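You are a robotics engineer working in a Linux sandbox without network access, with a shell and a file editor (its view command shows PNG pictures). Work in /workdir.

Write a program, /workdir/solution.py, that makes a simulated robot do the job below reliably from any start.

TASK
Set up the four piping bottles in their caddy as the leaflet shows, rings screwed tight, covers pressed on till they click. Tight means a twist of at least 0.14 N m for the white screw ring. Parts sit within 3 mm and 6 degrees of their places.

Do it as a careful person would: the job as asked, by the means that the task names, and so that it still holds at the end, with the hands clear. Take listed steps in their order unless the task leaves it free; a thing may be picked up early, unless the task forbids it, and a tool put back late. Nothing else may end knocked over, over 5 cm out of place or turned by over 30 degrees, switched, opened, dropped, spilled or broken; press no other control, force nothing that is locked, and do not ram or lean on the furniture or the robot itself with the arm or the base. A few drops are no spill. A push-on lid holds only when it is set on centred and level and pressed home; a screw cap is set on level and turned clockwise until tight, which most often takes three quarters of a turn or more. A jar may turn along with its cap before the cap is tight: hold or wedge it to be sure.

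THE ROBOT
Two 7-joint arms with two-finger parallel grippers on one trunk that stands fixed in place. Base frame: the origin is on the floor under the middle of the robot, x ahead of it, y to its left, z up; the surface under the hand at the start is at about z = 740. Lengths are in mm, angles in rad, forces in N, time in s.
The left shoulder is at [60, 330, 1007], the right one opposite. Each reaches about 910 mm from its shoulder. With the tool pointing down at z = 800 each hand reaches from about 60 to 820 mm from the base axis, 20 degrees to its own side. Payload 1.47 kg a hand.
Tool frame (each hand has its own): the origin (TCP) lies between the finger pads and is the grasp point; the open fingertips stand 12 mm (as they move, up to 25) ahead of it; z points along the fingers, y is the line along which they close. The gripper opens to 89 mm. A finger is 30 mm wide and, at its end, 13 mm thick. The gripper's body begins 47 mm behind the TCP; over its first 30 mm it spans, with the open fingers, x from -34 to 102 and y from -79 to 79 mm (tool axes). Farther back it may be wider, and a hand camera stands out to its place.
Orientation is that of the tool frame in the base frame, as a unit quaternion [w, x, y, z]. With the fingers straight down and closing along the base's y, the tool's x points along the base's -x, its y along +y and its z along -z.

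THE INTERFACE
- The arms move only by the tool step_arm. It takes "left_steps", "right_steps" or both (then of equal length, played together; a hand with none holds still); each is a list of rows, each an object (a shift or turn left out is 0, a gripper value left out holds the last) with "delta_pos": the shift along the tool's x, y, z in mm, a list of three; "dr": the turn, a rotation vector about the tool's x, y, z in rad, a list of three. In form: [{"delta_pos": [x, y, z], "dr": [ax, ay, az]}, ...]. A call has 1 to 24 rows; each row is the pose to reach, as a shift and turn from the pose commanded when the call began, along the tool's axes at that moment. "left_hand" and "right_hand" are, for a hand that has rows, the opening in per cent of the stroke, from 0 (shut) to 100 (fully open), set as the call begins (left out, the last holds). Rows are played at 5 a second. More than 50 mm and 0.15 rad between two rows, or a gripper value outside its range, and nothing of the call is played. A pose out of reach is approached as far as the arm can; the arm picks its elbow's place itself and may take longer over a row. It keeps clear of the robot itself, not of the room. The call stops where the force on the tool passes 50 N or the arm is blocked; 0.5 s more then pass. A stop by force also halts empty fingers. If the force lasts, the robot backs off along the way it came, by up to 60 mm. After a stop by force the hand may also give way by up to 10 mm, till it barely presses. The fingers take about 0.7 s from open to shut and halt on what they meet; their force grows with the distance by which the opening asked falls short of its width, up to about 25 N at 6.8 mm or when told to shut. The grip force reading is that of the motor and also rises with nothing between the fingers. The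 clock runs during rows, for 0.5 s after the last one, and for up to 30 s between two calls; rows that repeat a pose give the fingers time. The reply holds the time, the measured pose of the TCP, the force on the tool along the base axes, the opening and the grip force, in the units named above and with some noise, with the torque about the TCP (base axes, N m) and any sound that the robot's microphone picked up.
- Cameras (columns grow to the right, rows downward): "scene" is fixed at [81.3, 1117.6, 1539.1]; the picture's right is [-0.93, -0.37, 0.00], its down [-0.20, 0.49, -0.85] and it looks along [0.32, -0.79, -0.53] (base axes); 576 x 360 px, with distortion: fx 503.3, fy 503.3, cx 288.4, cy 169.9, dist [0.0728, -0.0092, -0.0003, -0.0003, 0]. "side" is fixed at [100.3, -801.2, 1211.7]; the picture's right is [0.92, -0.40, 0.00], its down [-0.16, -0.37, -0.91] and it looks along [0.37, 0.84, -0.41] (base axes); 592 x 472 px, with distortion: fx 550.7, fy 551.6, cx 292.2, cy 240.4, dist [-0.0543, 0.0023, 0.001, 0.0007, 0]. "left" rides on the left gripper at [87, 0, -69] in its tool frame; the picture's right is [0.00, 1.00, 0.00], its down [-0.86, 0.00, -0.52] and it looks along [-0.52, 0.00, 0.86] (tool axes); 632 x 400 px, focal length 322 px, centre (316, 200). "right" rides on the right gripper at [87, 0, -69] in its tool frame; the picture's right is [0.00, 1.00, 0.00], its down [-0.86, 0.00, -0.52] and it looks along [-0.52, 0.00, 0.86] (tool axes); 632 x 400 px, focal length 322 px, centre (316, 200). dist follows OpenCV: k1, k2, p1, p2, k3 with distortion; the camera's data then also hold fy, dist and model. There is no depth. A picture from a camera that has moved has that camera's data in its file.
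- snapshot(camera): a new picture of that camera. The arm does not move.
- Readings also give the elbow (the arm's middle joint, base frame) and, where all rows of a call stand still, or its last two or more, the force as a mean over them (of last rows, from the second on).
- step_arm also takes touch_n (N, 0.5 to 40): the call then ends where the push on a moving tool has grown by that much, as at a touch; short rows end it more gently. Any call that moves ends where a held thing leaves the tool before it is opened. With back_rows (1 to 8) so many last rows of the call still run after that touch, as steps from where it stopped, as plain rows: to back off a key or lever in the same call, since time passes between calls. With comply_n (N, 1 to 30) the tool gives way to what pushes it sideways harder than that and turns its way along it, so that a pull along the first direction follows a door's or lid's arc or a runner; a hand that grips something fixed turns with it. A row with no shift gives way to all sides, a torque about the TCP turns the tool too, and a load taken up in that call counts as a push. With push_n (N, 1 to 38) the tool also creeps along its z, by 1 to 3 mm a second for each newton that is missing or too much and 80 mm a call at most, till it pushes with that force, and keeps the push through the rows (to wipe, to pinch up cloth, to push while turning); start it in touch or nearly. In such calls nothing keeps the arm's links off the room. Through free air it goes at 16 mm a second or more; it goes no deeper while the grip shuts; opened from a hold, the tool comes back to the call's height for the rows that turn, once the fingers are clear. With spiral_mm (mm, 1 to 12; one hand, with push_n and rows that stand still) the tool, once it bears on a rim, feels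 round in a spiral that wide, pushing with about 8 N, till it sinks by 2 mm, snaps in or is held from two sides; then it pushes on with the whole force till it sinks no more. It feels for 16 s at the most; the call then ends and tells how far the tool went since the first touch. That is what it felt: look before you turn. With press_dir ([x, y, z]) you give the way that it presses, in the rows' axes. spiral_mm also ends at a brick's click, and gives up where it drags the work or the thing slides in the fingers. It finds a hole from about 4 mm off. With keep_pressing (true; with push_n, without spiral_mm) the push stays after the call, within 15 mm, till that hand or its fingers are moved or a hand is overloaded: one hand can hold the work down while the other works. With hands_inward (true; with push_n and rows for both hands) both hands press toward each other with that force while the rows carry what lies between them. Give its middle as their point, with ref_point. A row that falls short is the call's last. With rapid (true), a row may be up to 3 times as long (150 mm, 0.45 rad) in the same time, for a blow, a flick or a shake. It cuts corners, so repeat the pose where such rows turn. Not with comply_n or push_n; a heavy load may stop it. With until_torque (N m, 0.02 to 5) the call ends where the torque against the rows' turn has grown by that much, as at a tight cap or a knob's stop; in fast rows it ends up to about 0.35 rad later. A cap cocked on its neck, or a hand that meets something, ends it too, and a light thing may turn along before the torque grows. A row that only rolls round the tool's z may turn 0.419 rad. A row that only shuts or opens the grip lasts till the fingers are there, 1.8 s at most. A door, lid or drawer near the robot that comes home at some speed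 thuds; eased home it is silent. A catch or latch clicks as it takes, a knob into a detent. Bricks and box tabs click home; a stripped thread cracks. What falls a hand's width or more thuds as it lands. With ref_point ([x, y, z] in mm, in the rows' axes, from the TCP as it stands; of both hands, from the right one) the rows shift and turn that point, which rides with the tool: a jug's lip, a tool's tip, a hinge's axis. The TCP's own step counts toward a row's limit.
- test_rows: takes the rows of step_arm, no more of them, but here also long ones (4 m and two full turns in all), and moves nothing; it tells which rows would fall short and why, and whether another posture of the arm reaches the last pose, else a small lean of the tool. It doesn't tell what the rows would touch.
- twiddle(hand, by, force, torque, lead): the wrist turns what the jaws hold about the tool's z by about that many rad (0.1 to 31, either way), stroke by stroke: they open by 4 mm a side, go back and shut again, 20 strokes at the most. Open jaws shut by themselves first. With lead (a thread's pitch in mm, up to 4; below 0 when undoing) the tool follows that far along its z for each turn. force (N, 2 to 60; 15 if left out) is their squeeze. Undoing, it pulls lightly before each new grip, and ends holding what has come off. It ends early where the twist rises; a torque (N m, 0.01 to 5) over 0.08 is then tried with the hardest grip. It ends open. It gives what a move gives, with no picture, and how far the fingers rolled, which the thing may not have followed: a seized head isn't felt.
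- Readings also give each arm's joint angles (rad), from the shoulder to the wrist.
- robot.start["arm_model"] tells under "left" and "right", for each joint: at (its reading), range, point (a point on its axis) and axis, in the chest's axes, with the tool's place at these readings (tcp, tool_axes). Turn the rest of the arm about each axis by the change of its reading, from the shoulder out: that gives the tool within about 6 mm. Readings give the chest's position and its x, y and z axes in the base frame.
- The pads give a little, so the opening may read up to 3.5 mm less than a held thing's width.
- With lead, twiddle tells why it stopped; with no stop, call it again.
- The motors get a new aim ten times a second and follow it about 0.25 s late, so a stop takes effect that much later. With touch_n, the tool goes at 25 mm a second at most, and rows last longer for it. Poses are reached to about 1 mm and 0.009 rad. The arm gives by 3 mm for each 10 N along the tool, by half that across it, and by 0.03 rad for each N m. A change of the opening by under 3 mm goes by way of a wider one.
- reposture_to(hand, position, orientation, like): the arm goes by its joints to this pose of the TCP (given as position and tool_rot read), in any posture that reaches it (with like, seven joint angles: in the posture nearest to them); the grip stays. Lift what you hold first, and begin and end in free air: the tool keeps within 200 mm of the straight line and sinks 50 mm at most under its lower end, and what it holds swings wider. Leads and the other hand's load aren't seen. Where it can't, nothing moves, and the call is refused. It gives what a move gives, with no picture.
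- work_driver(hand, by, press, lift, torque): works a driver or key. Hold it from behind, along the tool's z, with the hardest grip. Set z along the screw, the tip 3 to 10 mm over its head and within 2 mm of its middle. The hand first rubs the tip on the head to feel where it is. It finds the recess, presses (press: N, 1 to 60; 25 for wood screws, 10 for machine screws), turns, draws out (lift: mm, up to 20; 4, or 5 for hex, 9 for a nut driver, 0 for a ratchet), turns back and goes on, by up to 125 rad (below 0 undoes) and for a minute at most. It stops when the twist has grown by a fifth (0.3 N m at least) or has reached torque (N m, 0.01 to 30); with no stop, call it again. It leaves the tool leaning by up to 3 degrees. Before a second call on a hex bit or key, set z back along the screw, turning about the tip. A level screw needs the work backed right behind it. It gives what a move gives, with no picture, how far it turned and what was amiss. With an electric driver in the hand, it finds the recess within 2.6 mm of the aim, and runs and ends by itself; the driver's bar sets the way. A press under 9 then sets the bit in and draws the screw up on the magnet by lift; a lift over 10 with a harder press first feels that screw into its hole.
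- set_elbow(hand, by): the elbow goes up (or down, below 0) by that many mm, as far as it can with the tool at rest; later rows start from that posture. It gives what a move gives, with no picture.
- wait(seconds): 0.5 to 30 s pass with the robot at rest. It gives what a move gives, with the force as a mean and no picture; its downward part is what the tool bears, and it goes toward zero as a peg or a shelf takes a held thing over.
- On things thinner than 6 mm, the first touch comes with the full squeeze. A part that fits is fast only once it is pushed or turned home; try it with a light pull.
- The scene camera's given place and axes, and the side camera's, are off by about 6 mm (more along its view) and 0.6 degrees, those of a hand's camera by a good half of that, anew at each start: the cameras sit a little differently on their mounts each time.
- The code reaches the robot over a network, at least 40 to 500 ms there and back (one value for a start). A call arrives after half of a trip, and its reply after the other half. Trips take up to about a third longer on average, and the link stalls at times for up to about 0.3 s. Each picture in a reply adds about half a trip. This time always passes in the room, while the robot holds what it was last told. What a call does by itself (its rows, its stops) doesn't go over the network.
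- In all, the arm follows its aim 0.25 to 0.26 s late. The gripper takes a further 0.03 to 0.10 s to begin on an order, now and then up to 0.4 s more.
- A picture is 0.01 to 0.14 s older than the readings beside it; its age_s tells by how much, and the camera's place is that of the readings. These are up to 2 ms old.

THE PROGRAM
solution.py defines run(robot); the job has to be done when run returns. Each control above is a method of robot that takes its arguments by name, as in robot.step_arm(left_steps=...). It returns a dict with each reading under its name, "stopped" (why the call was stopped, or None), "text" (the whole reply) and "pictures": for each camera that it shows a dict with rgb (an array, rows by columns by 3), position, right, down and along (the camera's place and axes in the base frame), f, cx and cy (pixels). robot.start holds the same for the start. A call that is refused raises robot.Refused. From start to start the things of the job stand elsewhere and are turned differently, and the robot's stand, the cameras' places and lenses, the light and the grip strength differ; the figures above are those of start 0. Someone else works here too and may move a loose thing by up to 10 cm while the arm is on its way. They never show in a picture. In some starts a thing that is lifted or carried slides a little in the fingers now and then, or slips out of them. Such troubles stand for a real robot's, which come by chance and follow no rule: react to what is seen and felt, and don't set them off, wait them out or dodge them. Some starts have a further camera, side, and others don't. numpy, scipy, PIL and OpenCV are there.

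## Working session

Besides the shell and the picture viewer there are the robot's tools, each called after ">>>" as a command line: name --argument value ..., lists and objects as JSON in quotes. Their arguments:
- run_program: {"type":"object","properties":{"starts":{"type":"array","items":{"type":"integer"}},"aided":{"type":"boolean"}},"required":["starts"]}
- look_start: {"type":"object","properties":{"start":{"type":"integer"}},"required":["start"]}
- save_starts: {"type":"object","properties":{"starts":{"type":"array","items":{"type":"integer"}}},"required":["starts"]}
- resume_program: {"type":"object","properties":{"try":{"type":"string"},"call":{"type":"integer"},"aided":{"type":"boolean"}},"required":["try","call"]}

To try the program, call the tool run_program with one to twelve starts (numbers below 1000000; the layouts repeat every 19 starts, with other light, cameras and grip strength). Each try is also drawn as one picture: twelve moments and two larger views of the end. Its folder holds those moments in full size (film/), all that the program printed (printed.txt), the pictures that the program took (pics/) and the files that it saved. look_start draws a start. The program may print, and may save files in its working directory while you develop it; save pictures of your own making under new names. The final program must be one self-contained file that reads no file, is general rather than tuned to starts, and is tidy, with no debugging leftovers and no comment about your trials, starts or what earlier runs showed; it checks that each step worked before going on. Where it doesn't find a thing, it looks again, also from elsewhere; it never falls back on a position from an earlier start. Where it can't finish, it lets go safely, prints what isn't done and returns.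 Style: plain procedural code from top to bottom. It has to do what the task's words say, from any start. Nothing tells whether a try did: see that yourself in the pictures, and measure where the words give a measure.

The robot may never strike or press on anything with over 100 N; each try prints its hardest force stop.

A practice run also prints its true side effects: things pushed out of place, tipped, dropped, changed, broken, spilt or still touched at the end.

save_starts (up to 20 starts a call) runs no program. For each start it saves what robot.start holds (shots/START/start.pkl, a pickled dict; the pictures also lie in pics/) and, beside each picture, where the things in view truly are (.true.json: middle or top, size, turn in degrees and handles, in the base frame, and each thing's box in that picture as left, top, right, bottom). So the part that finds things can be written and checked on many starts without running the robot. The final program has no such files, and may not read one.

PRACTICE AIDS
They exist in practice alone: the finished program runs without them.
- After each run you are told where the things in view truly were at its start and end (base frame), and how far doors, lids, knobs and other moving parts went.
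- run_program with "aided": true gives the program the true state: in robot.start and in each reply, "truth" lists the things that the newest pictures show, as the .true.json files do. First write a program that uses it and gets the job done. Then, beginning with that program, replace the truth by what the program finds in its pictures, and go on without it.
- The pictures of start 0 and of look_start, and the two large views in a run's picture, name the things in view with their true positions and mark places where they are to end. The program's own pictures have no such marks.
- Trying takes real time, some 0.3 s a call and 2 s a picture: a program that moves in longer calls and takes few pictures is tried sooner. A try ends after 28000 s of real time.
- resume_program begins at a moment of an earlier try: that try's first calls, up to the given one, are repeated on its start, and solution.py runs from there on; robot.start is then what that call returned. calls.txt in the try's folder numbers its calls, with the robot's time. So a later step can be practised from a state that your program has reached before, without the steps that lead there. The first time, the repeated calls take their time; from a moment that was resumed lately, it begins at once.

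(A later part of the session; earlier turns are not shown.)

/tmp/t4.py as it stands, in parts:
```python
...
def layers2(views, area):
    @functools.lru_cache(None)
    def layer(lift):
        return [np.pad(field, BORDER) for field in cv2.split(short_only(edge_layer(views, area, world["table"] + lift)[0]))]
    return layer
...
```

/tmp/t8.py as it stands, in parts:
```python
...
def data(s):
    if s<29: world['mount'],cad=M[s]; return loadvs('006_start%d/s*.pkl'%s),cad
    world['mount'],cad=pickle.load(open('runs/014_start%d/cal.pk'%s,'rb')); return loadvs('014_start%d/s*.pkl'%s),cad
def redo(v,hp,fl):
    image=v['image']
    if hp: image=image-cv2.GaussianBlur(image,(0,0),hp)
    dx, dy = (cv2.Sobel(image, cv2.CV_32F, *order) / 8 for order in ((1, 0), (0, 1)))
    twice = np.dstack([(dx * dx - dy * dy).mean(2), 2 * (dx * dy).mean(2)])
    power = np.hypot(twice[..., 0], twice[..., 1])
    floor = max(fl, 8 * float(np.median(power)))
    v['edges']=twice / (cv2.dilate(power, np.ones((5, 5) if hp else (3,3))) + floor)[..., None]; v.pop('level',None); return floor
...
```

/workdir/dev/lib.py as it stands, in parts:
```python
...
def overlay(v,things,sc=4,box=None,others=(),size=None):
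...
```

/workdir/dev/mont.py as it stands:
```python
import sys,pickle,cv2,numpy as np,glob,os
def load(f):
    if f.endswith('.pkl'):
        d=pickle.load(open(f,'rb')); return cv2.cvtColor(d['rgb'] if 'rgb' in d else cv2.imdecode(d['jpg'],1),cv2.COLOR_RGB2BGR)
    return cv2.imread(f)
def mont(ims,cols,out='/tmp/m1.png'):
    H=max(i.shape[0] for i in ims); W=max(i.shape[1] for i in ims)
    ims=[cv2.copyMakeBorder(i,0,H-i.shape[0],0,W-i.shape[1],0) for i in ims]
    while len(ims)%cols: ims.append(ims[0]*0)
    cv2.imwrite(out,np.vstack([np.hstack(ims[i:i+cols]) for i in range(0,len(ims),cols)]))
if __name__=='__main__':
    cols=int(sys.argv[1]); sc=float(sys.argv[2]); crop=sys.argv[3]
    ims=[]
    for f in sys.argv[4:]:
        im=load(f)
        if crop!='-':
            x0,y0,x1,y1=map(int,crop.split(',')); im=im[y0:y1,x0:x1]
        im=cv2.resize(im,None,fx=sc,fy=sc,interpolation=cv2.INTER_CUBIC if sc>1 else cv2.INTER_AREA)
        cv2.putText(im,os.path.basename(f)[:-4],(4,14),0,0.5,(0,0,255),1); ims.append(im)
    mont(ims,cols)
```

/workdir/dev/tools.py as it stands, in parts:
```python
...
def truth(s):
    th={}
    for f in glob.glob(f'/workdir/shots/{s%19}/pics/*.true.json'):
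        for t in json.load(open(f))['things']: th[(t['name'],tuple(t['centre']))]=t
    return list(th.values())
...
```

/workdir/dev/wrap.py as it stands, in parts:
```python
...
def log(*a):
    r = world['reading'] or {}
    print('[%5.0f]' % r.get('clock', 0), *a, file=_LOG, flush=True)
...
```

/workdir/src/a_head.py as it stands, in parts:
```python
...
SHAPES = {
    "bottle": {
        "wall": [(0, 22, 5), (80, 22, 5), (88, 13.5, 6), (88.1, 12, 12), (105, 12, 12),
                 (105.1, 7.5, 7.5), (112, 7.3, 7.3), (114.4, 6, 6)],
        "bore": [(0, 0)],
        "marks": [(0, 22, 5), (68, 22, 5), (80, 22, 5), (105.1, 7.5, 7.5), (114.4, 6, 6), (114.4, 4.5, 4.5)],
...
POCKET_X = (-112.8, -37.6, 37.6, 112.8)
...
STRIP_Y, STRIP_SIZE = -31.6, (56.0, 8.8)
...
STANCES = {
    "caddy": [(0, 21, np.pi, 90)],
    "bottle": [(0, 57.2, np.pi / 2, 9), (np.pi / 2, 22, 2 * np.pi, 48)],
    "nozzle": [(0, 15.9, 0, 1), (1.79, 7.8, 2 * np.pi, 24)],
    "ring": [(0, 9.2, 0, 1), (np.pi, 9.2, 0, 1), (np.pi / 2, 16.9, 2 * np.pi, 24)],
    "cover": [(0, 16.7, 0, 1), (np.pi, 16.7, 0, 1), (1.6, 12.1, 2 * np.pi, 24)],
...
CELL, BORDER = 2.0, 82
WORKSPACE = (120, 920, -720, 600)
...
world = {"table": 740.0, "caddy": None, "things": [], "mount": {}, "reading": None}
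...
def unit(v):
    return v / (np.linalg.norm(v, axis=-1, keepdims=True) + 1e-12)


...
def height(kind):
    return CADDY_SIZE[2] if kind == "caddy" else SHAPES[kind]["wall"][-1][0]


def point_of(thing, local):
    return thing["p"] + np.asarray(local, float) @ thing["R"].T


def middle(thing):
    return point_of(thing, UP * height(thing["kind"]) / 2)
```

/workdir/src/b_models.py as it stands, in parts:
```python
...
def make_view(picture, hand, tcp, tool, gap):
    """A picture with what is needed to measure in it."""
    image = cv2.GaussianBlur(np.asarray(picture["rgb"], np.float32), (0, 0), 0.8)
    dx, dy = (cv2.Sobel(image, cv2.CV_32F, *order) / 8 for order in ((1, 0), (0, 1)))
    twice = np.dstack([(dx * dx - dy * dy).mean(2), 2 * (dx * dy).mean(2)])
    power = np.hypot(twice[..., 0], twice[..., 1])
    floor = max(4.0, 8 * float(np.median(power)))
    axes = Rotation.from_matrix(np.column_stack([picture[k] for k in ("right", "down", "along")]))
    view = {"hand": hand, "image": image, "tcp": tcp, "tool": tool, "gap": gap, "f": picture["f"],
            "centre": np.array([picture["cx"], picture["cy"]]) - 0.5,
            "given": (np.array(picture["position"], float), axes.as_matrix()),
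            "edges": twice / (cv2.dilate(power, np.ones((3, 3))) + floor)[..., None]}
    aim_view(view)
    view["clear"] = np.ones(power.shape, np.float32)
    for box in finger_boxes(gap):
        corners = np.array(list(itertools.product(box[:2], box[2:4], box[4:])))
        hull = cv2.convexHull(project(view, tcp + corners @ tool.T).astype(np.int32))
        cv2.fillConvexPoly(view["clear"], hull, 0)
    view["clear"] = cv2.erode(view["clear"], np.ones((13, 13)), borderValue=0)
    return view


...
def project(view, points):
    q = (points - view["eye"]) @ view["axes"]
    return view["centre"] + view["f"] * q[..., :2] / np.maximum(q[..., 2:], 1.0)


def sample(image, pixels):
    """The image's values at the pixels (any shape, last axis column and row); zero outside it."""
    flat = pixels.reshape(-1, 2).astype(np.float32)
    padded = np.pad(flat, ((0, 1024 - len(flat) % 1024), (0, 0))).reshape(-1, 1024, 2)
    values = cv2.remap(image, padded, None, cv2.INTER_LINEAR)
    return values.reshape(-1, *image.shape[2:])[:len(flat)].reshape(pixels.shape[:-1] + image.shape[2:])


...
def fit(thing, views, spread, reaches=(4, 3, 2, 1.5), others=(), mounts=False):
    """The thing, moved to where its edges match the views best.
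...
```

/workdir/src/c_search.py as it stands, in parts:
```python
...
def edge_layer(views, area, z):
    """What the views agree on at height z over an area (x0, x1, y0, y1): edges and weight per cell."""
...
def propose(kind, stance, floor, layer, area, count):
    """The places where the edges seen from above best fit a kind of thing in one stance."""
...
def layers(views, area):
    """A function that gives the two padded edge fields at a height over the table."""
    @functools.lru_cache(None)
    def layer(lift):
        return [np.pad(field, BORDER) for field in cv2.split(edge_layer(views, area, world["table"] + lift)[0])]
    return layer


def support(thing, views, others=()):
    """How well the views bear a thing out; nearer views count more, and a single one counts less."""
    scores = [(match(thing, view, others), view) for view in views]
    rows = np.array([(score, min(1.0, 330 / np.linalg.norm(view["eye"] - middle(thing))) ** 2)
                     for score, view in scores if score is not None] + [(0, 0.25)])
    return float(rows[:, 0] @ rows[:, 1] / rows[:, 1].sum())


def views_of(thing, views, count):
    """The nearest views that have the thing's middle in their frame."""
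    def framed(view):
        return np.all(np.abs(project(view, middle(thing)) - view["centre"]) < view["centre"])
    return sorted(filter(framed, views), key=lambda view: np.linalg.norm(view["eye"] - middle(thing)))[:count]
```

```bash
cd /workdir; cat > /tmp/t9.py <<'E'
exec(open('/tmp/t8.py').read().split("if __name__")[0])
for s in map(int,sys.argv[1:]):
    vs,cad=data(s); TR=truth(s); off=cad['p']-[t for t in TR if 'caddy' in t['name']][0]['centre']; off[2]=0
    L=[t for t in TR if 'nozzle' in t['name'] and t['tilt']>10]
    K=np.array([t['centre'][:2]+off[:2] for t in TR if t not in L])
    for fl in (4,16):
        [redo(v,0,fl) for v in vs]
        area=WORKSPACE; lay=layers(vs,area); lay2=layers2(vs,area)
        c=propose('nozzle',STANCES['nozzle'][1],741,lay2,area,3000)
        c=[t for t in c if np.linalg.norm(K-middle(t)[:2],axis=1).min()>28]
        r=np.hypot(*(np.indices((41,41))-20))*CELL; K1=((r>24)&(r<34)).astype(np.float32); K2=(r<12).astype(np.float32)
        S=cv2.filter2D(np.hypot(*lay(9))[BORDER:-BORDER,BORDER:-BORDER],-1,K1/K1.sum()); I=cv2.filter2D(np.hypot(*lay2(9))[BORDER:-BORDER,BORDER:-BORDER],-1,K2/K2.sum())
        for t in c:
            m=middle(t); i=round((m[0]-area[0])/CELL),round((m[1]-area[2])/CELL); t['sur']=S[i]; t['in']=I[i]
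        out=[]
        for lam,mu in ((0,0),(0,.5),(1,0),(1,.5),(1.5,1),(2,1)):
            o=sorted(c,key=lambda t:lam*t['sur']-t['vote']-mu*t['in'])
            out.append([([i for i,t in enumerate(o) if np.linalg.norm((middle(t)-off)[:2]-l['centre'][:2])<7]+[-1])[0] for l in L])
        print(s,fl,out,flush=True)
E
(python3 /tmp/t9.py 19 20 22 25 27 > /tmp/o1 & python3 /tmp/t9.py 31 32 33 37 >/tmp/o2; wait); cat /tmp/o1 /tmp/o2
```

```text
19 4 [[4], [1], [0], [0], [0], [0]]
19 16 [[1], [0], [0], [0], [0], [0]]
20 4 [[8], [0], [0], [0], [0], [0]]
20 16 [[12], [1], [0], [0], [0], [0]]
22 4 [[92], [25], [11], [2], [2], [2]]
22 16 [[47], [10], [0], [0], [0], [0]]
25 4 [[17], [34], [402], [101], [148], [381]]
25 16 [[11], [21], [253], [71], [104], [218]]
27 4 [[13, 1], [9, 2], [8, 0], [3, 0], [9, 0], [9, 2]]
27 16 [[4, 0], [2, 0], [5, 0], [1, 0], [1, 0], [2, 0]]
31 4 [[61], [20], [60], [8], [4], [3]]
31 16 [[40], [7], [33], [3], [1], [1]]
32 4 [[278], [343], [65], [109], [129], [97]]
32 16 [[212], [260], [59], [96], [111], [91]]
33 4 [[12], [4], [0], [0], [0], [0]]
33 16 [[10], [1], [0], [0], [0], [0]]
37 4 [[39], [7], [3], [0], [0], [0]]
37 16 [[24], [1], [1], [0], [0], [0]]
```

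```bash
cd /workdir; sed -i 's/floor = max(4.0, 8/floor = max(9.0, 8/' src/b_models.py; cat > /tmp/t10.py <<'E'
exec(open('/tmp/t8.py').read().split("if __name__")[0])
def grey(v):
    px=v['image'][::6,::6][v['clear'][::6,::6]>0]; px=px[(px.max(1)<245)&(px.min(1)>50)]
    return np.exp(np.median(np.log(px)-np.log(px).mean(1,keepdims=True),0)+np.median(np.log(px).mean(1)))
def tint(t,vs,pts=None):
    out=[]
    for v in vs:
        if pts is None:
            sh=SHAPES[t['kind']]['wall']; H=height(t['kind']); e=(v['eye']-t['p'])@t['R']; a=np.arctan2(e[1],e[0])+np.linspace(-.8,.8,5)
            P=np.array([[sh[0][1]*.95*np.cos(b),sh[0][1]*.95*np.sin(b),z*H] for b in a for z in (.2,.35,.5)])
        else: P=pts
        px=project(v,point_of(t,P)); k=sample(v['clear'],px)>.5
        if k.sum()>=.6*len(P): out.append(np.log((np.median(sample(v['image'],px[k]),0)+5)/grey(v)))
    m=np.median(out,0); return np.array([m[0]-m[1],m[2]-m[1],m.mean()])
R={}
for s in range(19,38):
    vs,cad=data(s); TR=truth(s); off=cad['p']-[t for t in TR if 'caddy' in t['name']][0]['centre']; off[2]=0
    for t in TR:
        k=[k for k in SHAPES if t['name'].endswith(k)]
        if k and t['tilt']<5:
            th=T(k[0],*(np.array(t['centre'][:2])+off[:2]),t['foot_top_z'][0],t['yaw']); R.setdefault(t['name'],[]).append(tint(th,views_of(th,vs,4)))
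    lay=layers(vs,WORKSPACE)
    K=np.array([t['centre'][:2]+off[:2] for t in TR])
    g=[t for t in propose('cover',STANCES['cover'][0],741,lay,WORKSPACE,6) if np.linalg.norm(K-middle(t)[:2],axis=1).min()>15][0]
    R.setdefault('green cover',[]).append(tint(g,views_of(g,vs,4))); print(s,middle(g).round(),end='; ')
    for i,x in enumerate(POCKET_X): R.setdefault('strip%d'%i,[]).append(tint(cad,views_of(cad,vs,10),np.array([[x+d,STRIP_Y,42] for d in np.linspace(-20,20,9)])))
print()
for k,v in sorted(R.items()): v=np.array(v); print('%-20s'%k,np.median(v,0),v.min(0),v.max(0))
E
python3 /tmp/t10.py
```

```text
19 [ 506. -150.  758.]; 20 [ 712. -464.  758.]; 21 [ 658. -466.  758.]; 22 [ 714. -412.  758.]; 23 [ 658. -166.  758.]; 24 [716. -90. 758.]; 25 [ 520. -520.  758.]; 26 [ 460. -142.  758.]; 27 [566. -88. 758.]; 28 [598. -68. 758.]; 29 [ 364. -334.  758.]; 30 [ 264. -192.  758.]; Traceback (most recent call last):
  File "/tmp/t10.py", line 24, in <module>
    g=[t for t in propose('cover',STANCES['cover'][0],741,lay,WORKSPACE,6) if np.linalg.norm(K-middle(t)[:2],axis=1).min()>15][0]
      ~~~~~~~~~~~~~~~~~~~~~~~~~~~~~~~~~~~~~~~~~~~~~~~~~~~~~~~~~~~~~~~~~~~~~~~~~~~~~~~~~~~~~~~~~~~~~~~~~~~~~~~~~~~~~~~~~~~~~~~~^^^
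IndexError: list index out of range
```

```bash
cd /workdir; python3 - <<'E'
s=open('/tmp/t10.py').read()
s=s.replace("WORKSPACE,6) if np.linalg.norm(K-middle(t)[:2],axis=1).min()>15][0]","WORKSPACE,20) if np.linalg.norm(K-middle(t)[:2],axis=1).min()>15]; g=[fit(t,views_of(t,vs,5),[3,3,2.5,0,0,0]) for t in g]; g=max(g,key=lambda t:support(t,views_of(t,vs,5)))")
s=s.replace("print(s,middle(g).round(),end='; ')","print(s%19,middle(g).round(),round(support(g,views_of(g,vs,5)),2),round(float(g['vote']),2),end='; ')")
open('/tmp/t10.py','w').write(s)
E
python3 /tmp/t10.py
```

```text
0 [ 505. -150.  760.] 0.7 0.25; 1 [ 712. -465.  758.] 0.68 0.29; 2 [ 659. -467.  756.] 0.69 0.26; 3 [ 713. -413.  756.] 0.71 0.26; 4 [ 657. -167.  756.] 0.73 0.27; 5 [716. -89. 757.] 0.69 0.25; 6 [ 519. -520.  756.] 0.71 0.28; 7 [ 459. -142.  756.] 0.73 0.28; 8 [565. -88. 756.] 0.72 0.29; 9 [597. -68. 757.] 0.75 0.3; 10 [ 365. -333.  756.] 0.73 0.27; 11 [ 264. -192.  755.] 0.73 0.32; 12 [ 561. -478.  756.] 0.4 0.12; 13 [ 612. -309.  760.] 0.75 0.25; 14 [ 566. -159.  757.] 0.74 0.28; 15 [ 616. -363.  761.] 0.73 0.21; 16 [439.  19. 756.] 0.75 0.28; 17 [643. -57. 756.] 0.73 0.24; 18 [ 590. -181.  756.] 0.74 0.29; 
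brown tip cover      [ 0.34 -0.28 -0.87] [ 0.25 -0.36 -1.03] [ 0.37 -0.17 -0.57]
chocolate bottle     [ 0.17 -0.06 -0.98] [ 0.08 -0.09 -1.22] [ 0.26 -0.02 -0.78]
green cover          [-0.47 -0.61 -0.52] [-0.52 -0.69 -0.73] [ 0.42 -0.4  -0.42]
orange tip cover     [ 0.53 -0.88 -0.46] [ 0.49 -1.04 -0.73] [ 0.56 -0.61 -0.33]
pink tip cover       [ 0.44  0.19 -0.01] [ 0.4   0.16 -0.32] [0.47 0.21 0.21]
pistachio bottle     [-0.11 -0.49 -0.27] [-0.14 -0.64 -0.52] [-0.02 -0.39 -0.12]
raspberry bottle     [ 0.61  0.23 -0.26] [ 0.52  0.15 -0.43] [ 0.7   0.27 -0.11]
steel star nozzle    [ 0.02 -0.02 -0.25] [-0.04 -0.06 -0.47] [ 0.04  0.04 -0.04]
strip0               [ 0.33 -0.5   0.11] [ 0.2  -0.81 -0.09] [ 0.43 -0.3   0.31]
strip1               [ 0.24 -0.15 -0.19] [ 0.17 -0.24 -0.41] [ 0.3  -0.07  0.05]
strip2               [0.25 0.13 0.35] [0.13 0.11 0.22] [0.32 0.16 0.55]
strip3               [-0.37 -0.47 -0.  ] [-0.43 -0.56 -0.2 ] [-0.24 -0.28  0.24]
toffee bottle        [ 0.45 -0.51 -0.47] [ 0.25 -0.78 -0.71] [ 0.47 -0.25 -0.25]
white screw ring     [ 0.01 -0.02  0.13] [-0.01 -0.04 -0.31] [0.05 0.01 0.43]
```

```bash
cd /workdir; python3 dev/mont.py 3 0.8 - runs/014_start31/s0{05,07,10,11,14,15,16,17,18,19,23,24}_*.pkl
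```

```text
(no output)
```

View /tmp/m1.png

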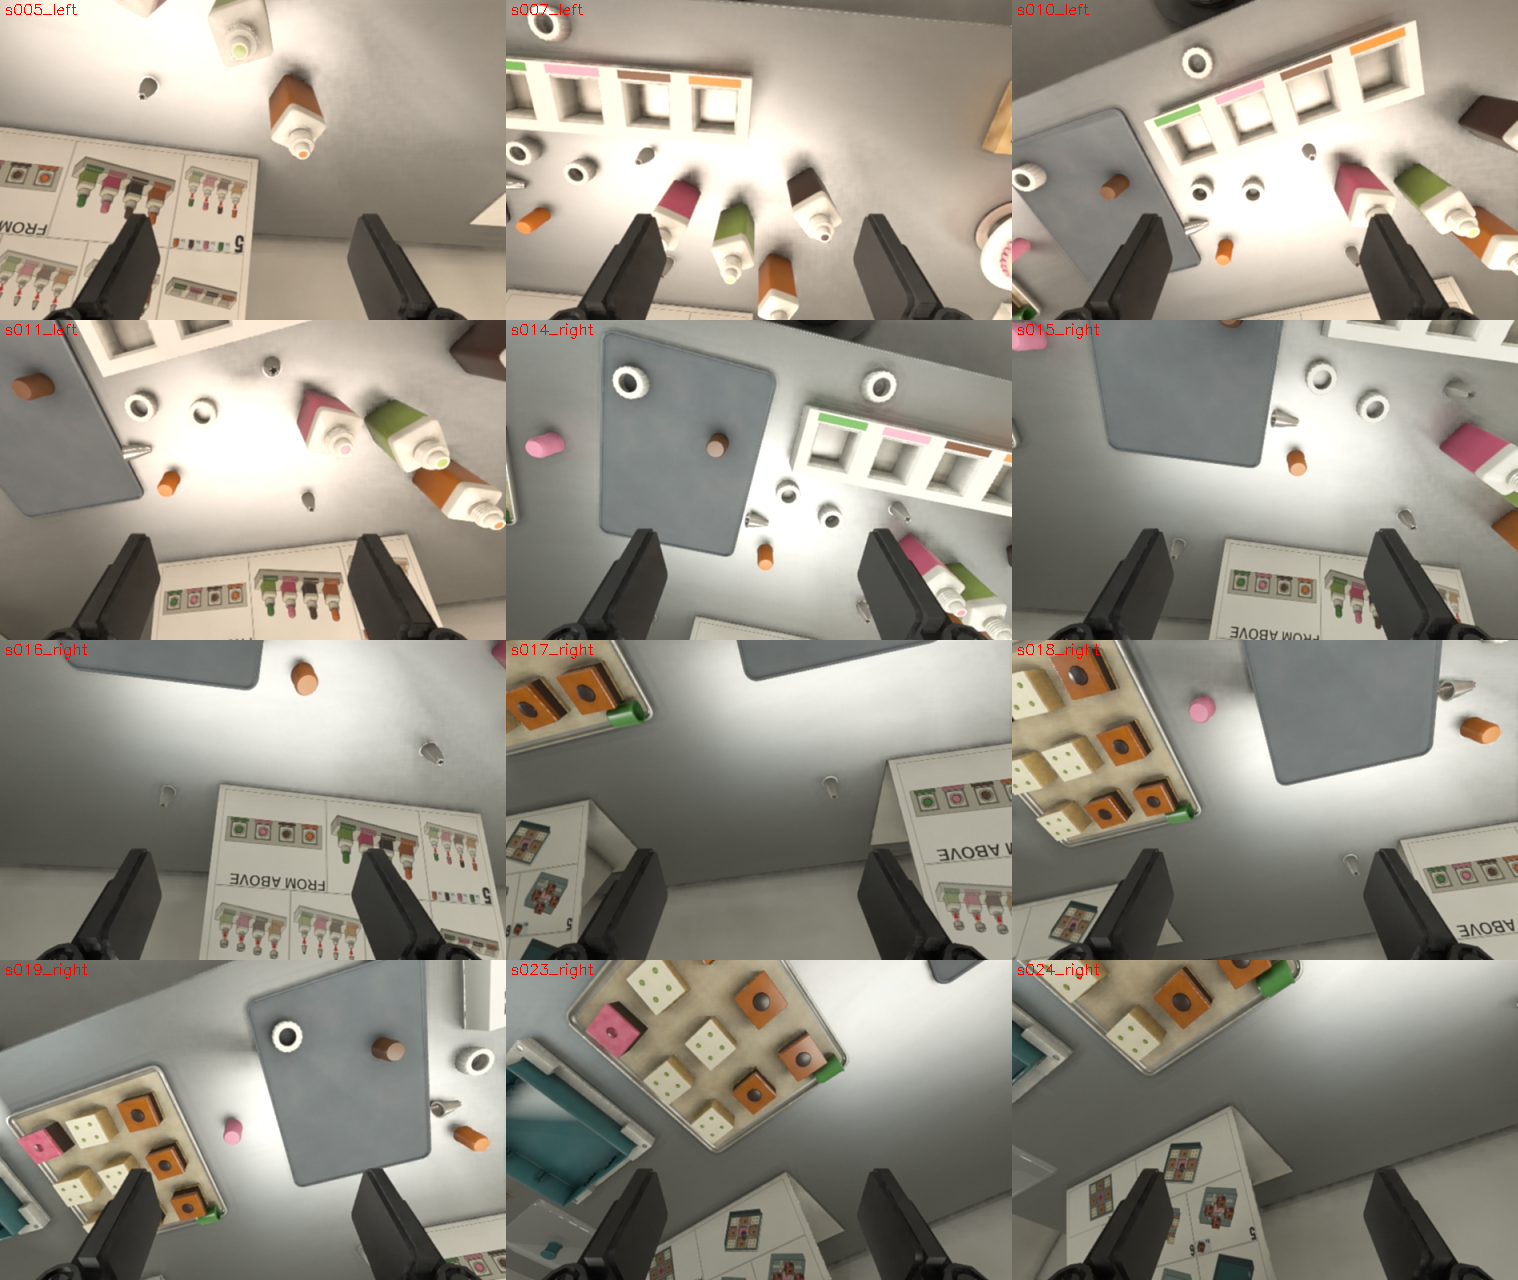

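```bash
cd /workdir; cat > /tmp/t11.py <<'E'
exec(open('/tmp/t8.py').read().split("if __name__")[0])
ims=[]
for s,kind,c,si in ((31,'cover',(597,-468),2),(25,'nozzle',(373,-603),1)):
    vs,cad=data(s); area=(c[0]-40,c[0]+40,c[1]-40,c[1]+40); lay=layers(vs,area); res=[]
    for fl in (741,745,749,753):
        for t in propose(kind,STANCES[kind][si],fl,lay,area,6):
            use=views_of(t,vs,6); f=fit(t,use,[3,3,3,.15,.15,.2]); res.append((support(f,use),f,use))
    m,f,use=max(res,key=lambda r:r[0]); print(m,middle(f),f['R'][:,2],f['vote'])
    for v in (use*2)[:4]:
        p=project(v,middle(f)); ims.append(overlay(v,[f],box=(int(p[0])-55,int(p[1])-55,110,110),size=440))
mont(ims,4)
E
python3 /tmp/t11.py
```

```text
0.3641955175917837 [ 595.64 -464.22  755.61] [-0.02 -1.    0.01] 0.21589305
0.38169239807268474 [ 373.27 -606.    749.5 ] [ 0.93 -0.29 -0.22] 0.191557
```

View /tmp/m1.png

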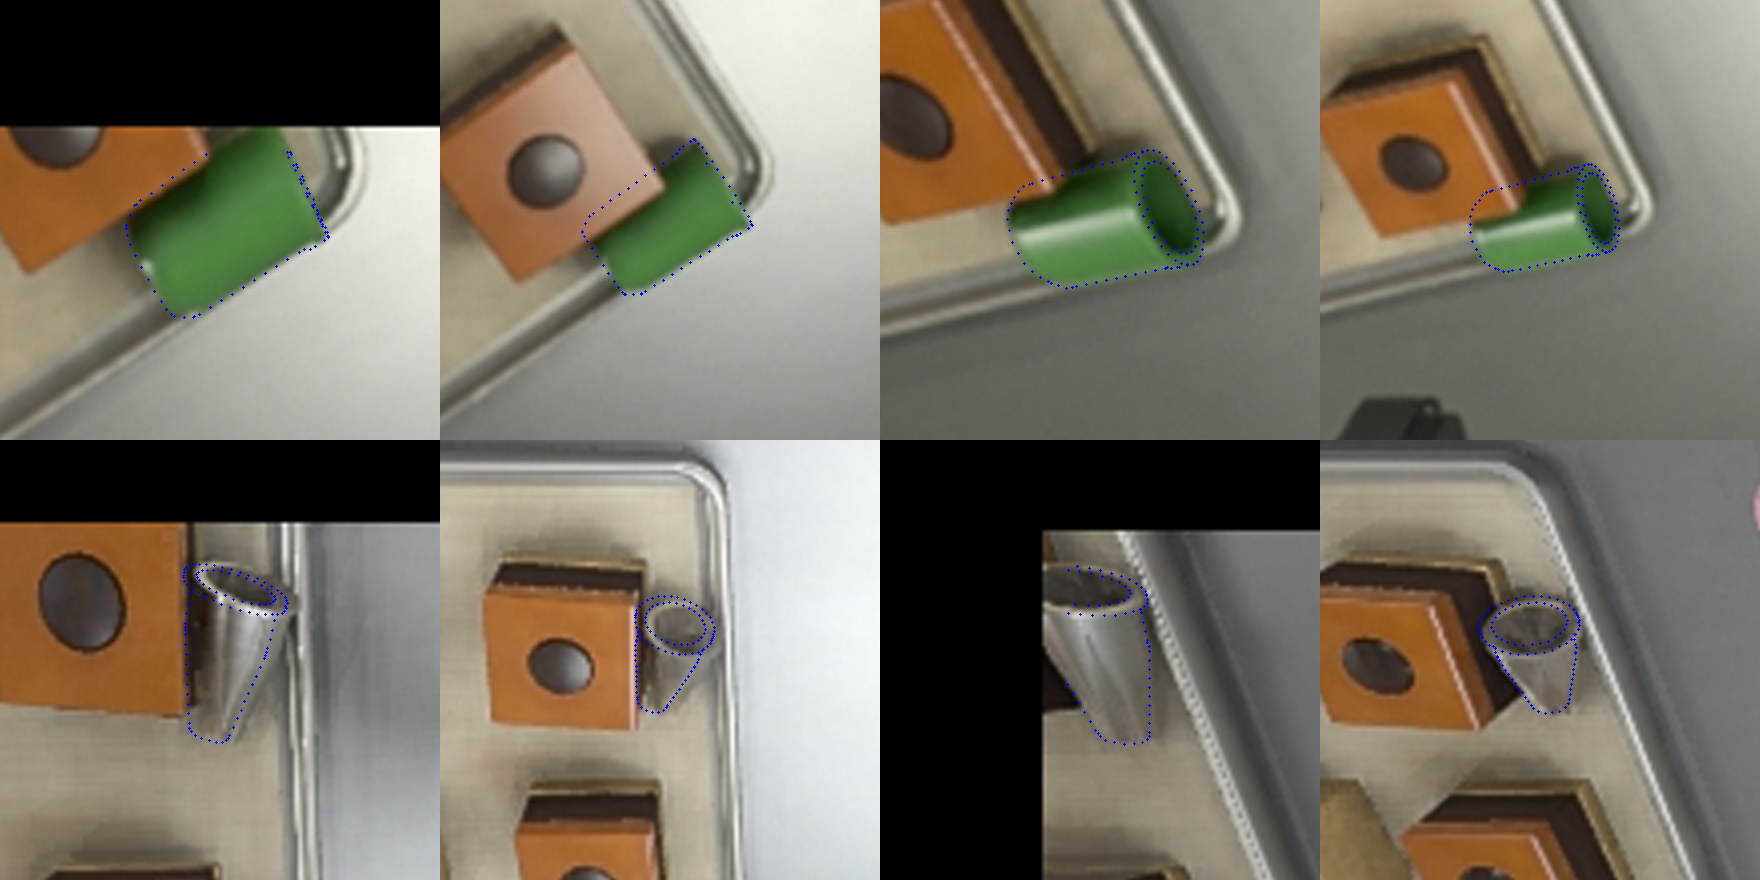

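```bash
cd /workdir; cat > /tmp/t12.py <<'E'
exec(open('/tmp/t8.py').read().split("if __name__")[0])
def relief(views,area,thr=0.13):
    lifts=np.concatenate([np.arange(0,60,3),np.arange(60,160,5)]); S=[]
    for z in lifts:
        f,w=edge_layer(views,area,world['table']+z)
        g=f-cv2.GaussianBlur(f,(0,0),2.0)
        thin=np.maximum((g*unit(f)).sum(2),0)
        S.append(np.sqrt(thin*np.linalg.norm(f,axis=2))*np.minimum(w/2.5,1))
    S=np.array(S)
    top=ndimage.maximum_filter(S,(7,3,3))
    ok=(S>thr)&(S>=ndimage.maximum_filter(S,(5,1,1)))&(S>0.8*top)
    return (ok*(lifts[:,None,None]+1)).max(0),S
ims=[]
for s in (31,36):
    vs,cad=data(s); t0=time.time(); area=(200,900,-700,600)
    for thr in (0.13,0.18):
        H,S=relief(vs,area,thr); print(time.time()-t0)
        im=cv2.applyColorMap(np.clip(np.sqrt(H/160)*255,0,255).astype(np.uint8),cv2.COLORMAP_JET); im[H==0]=0
        ims.append(cv2.resize(im,None,fx=1.5,fy=1.5,interpolation=cv2.INTER_NEAREST))
mont(ims,2)
E
python3 /tmp/t12.py
```

```text
15.060950994491577
26.006237030029297
12.731426477432251
23.74315595626831
```

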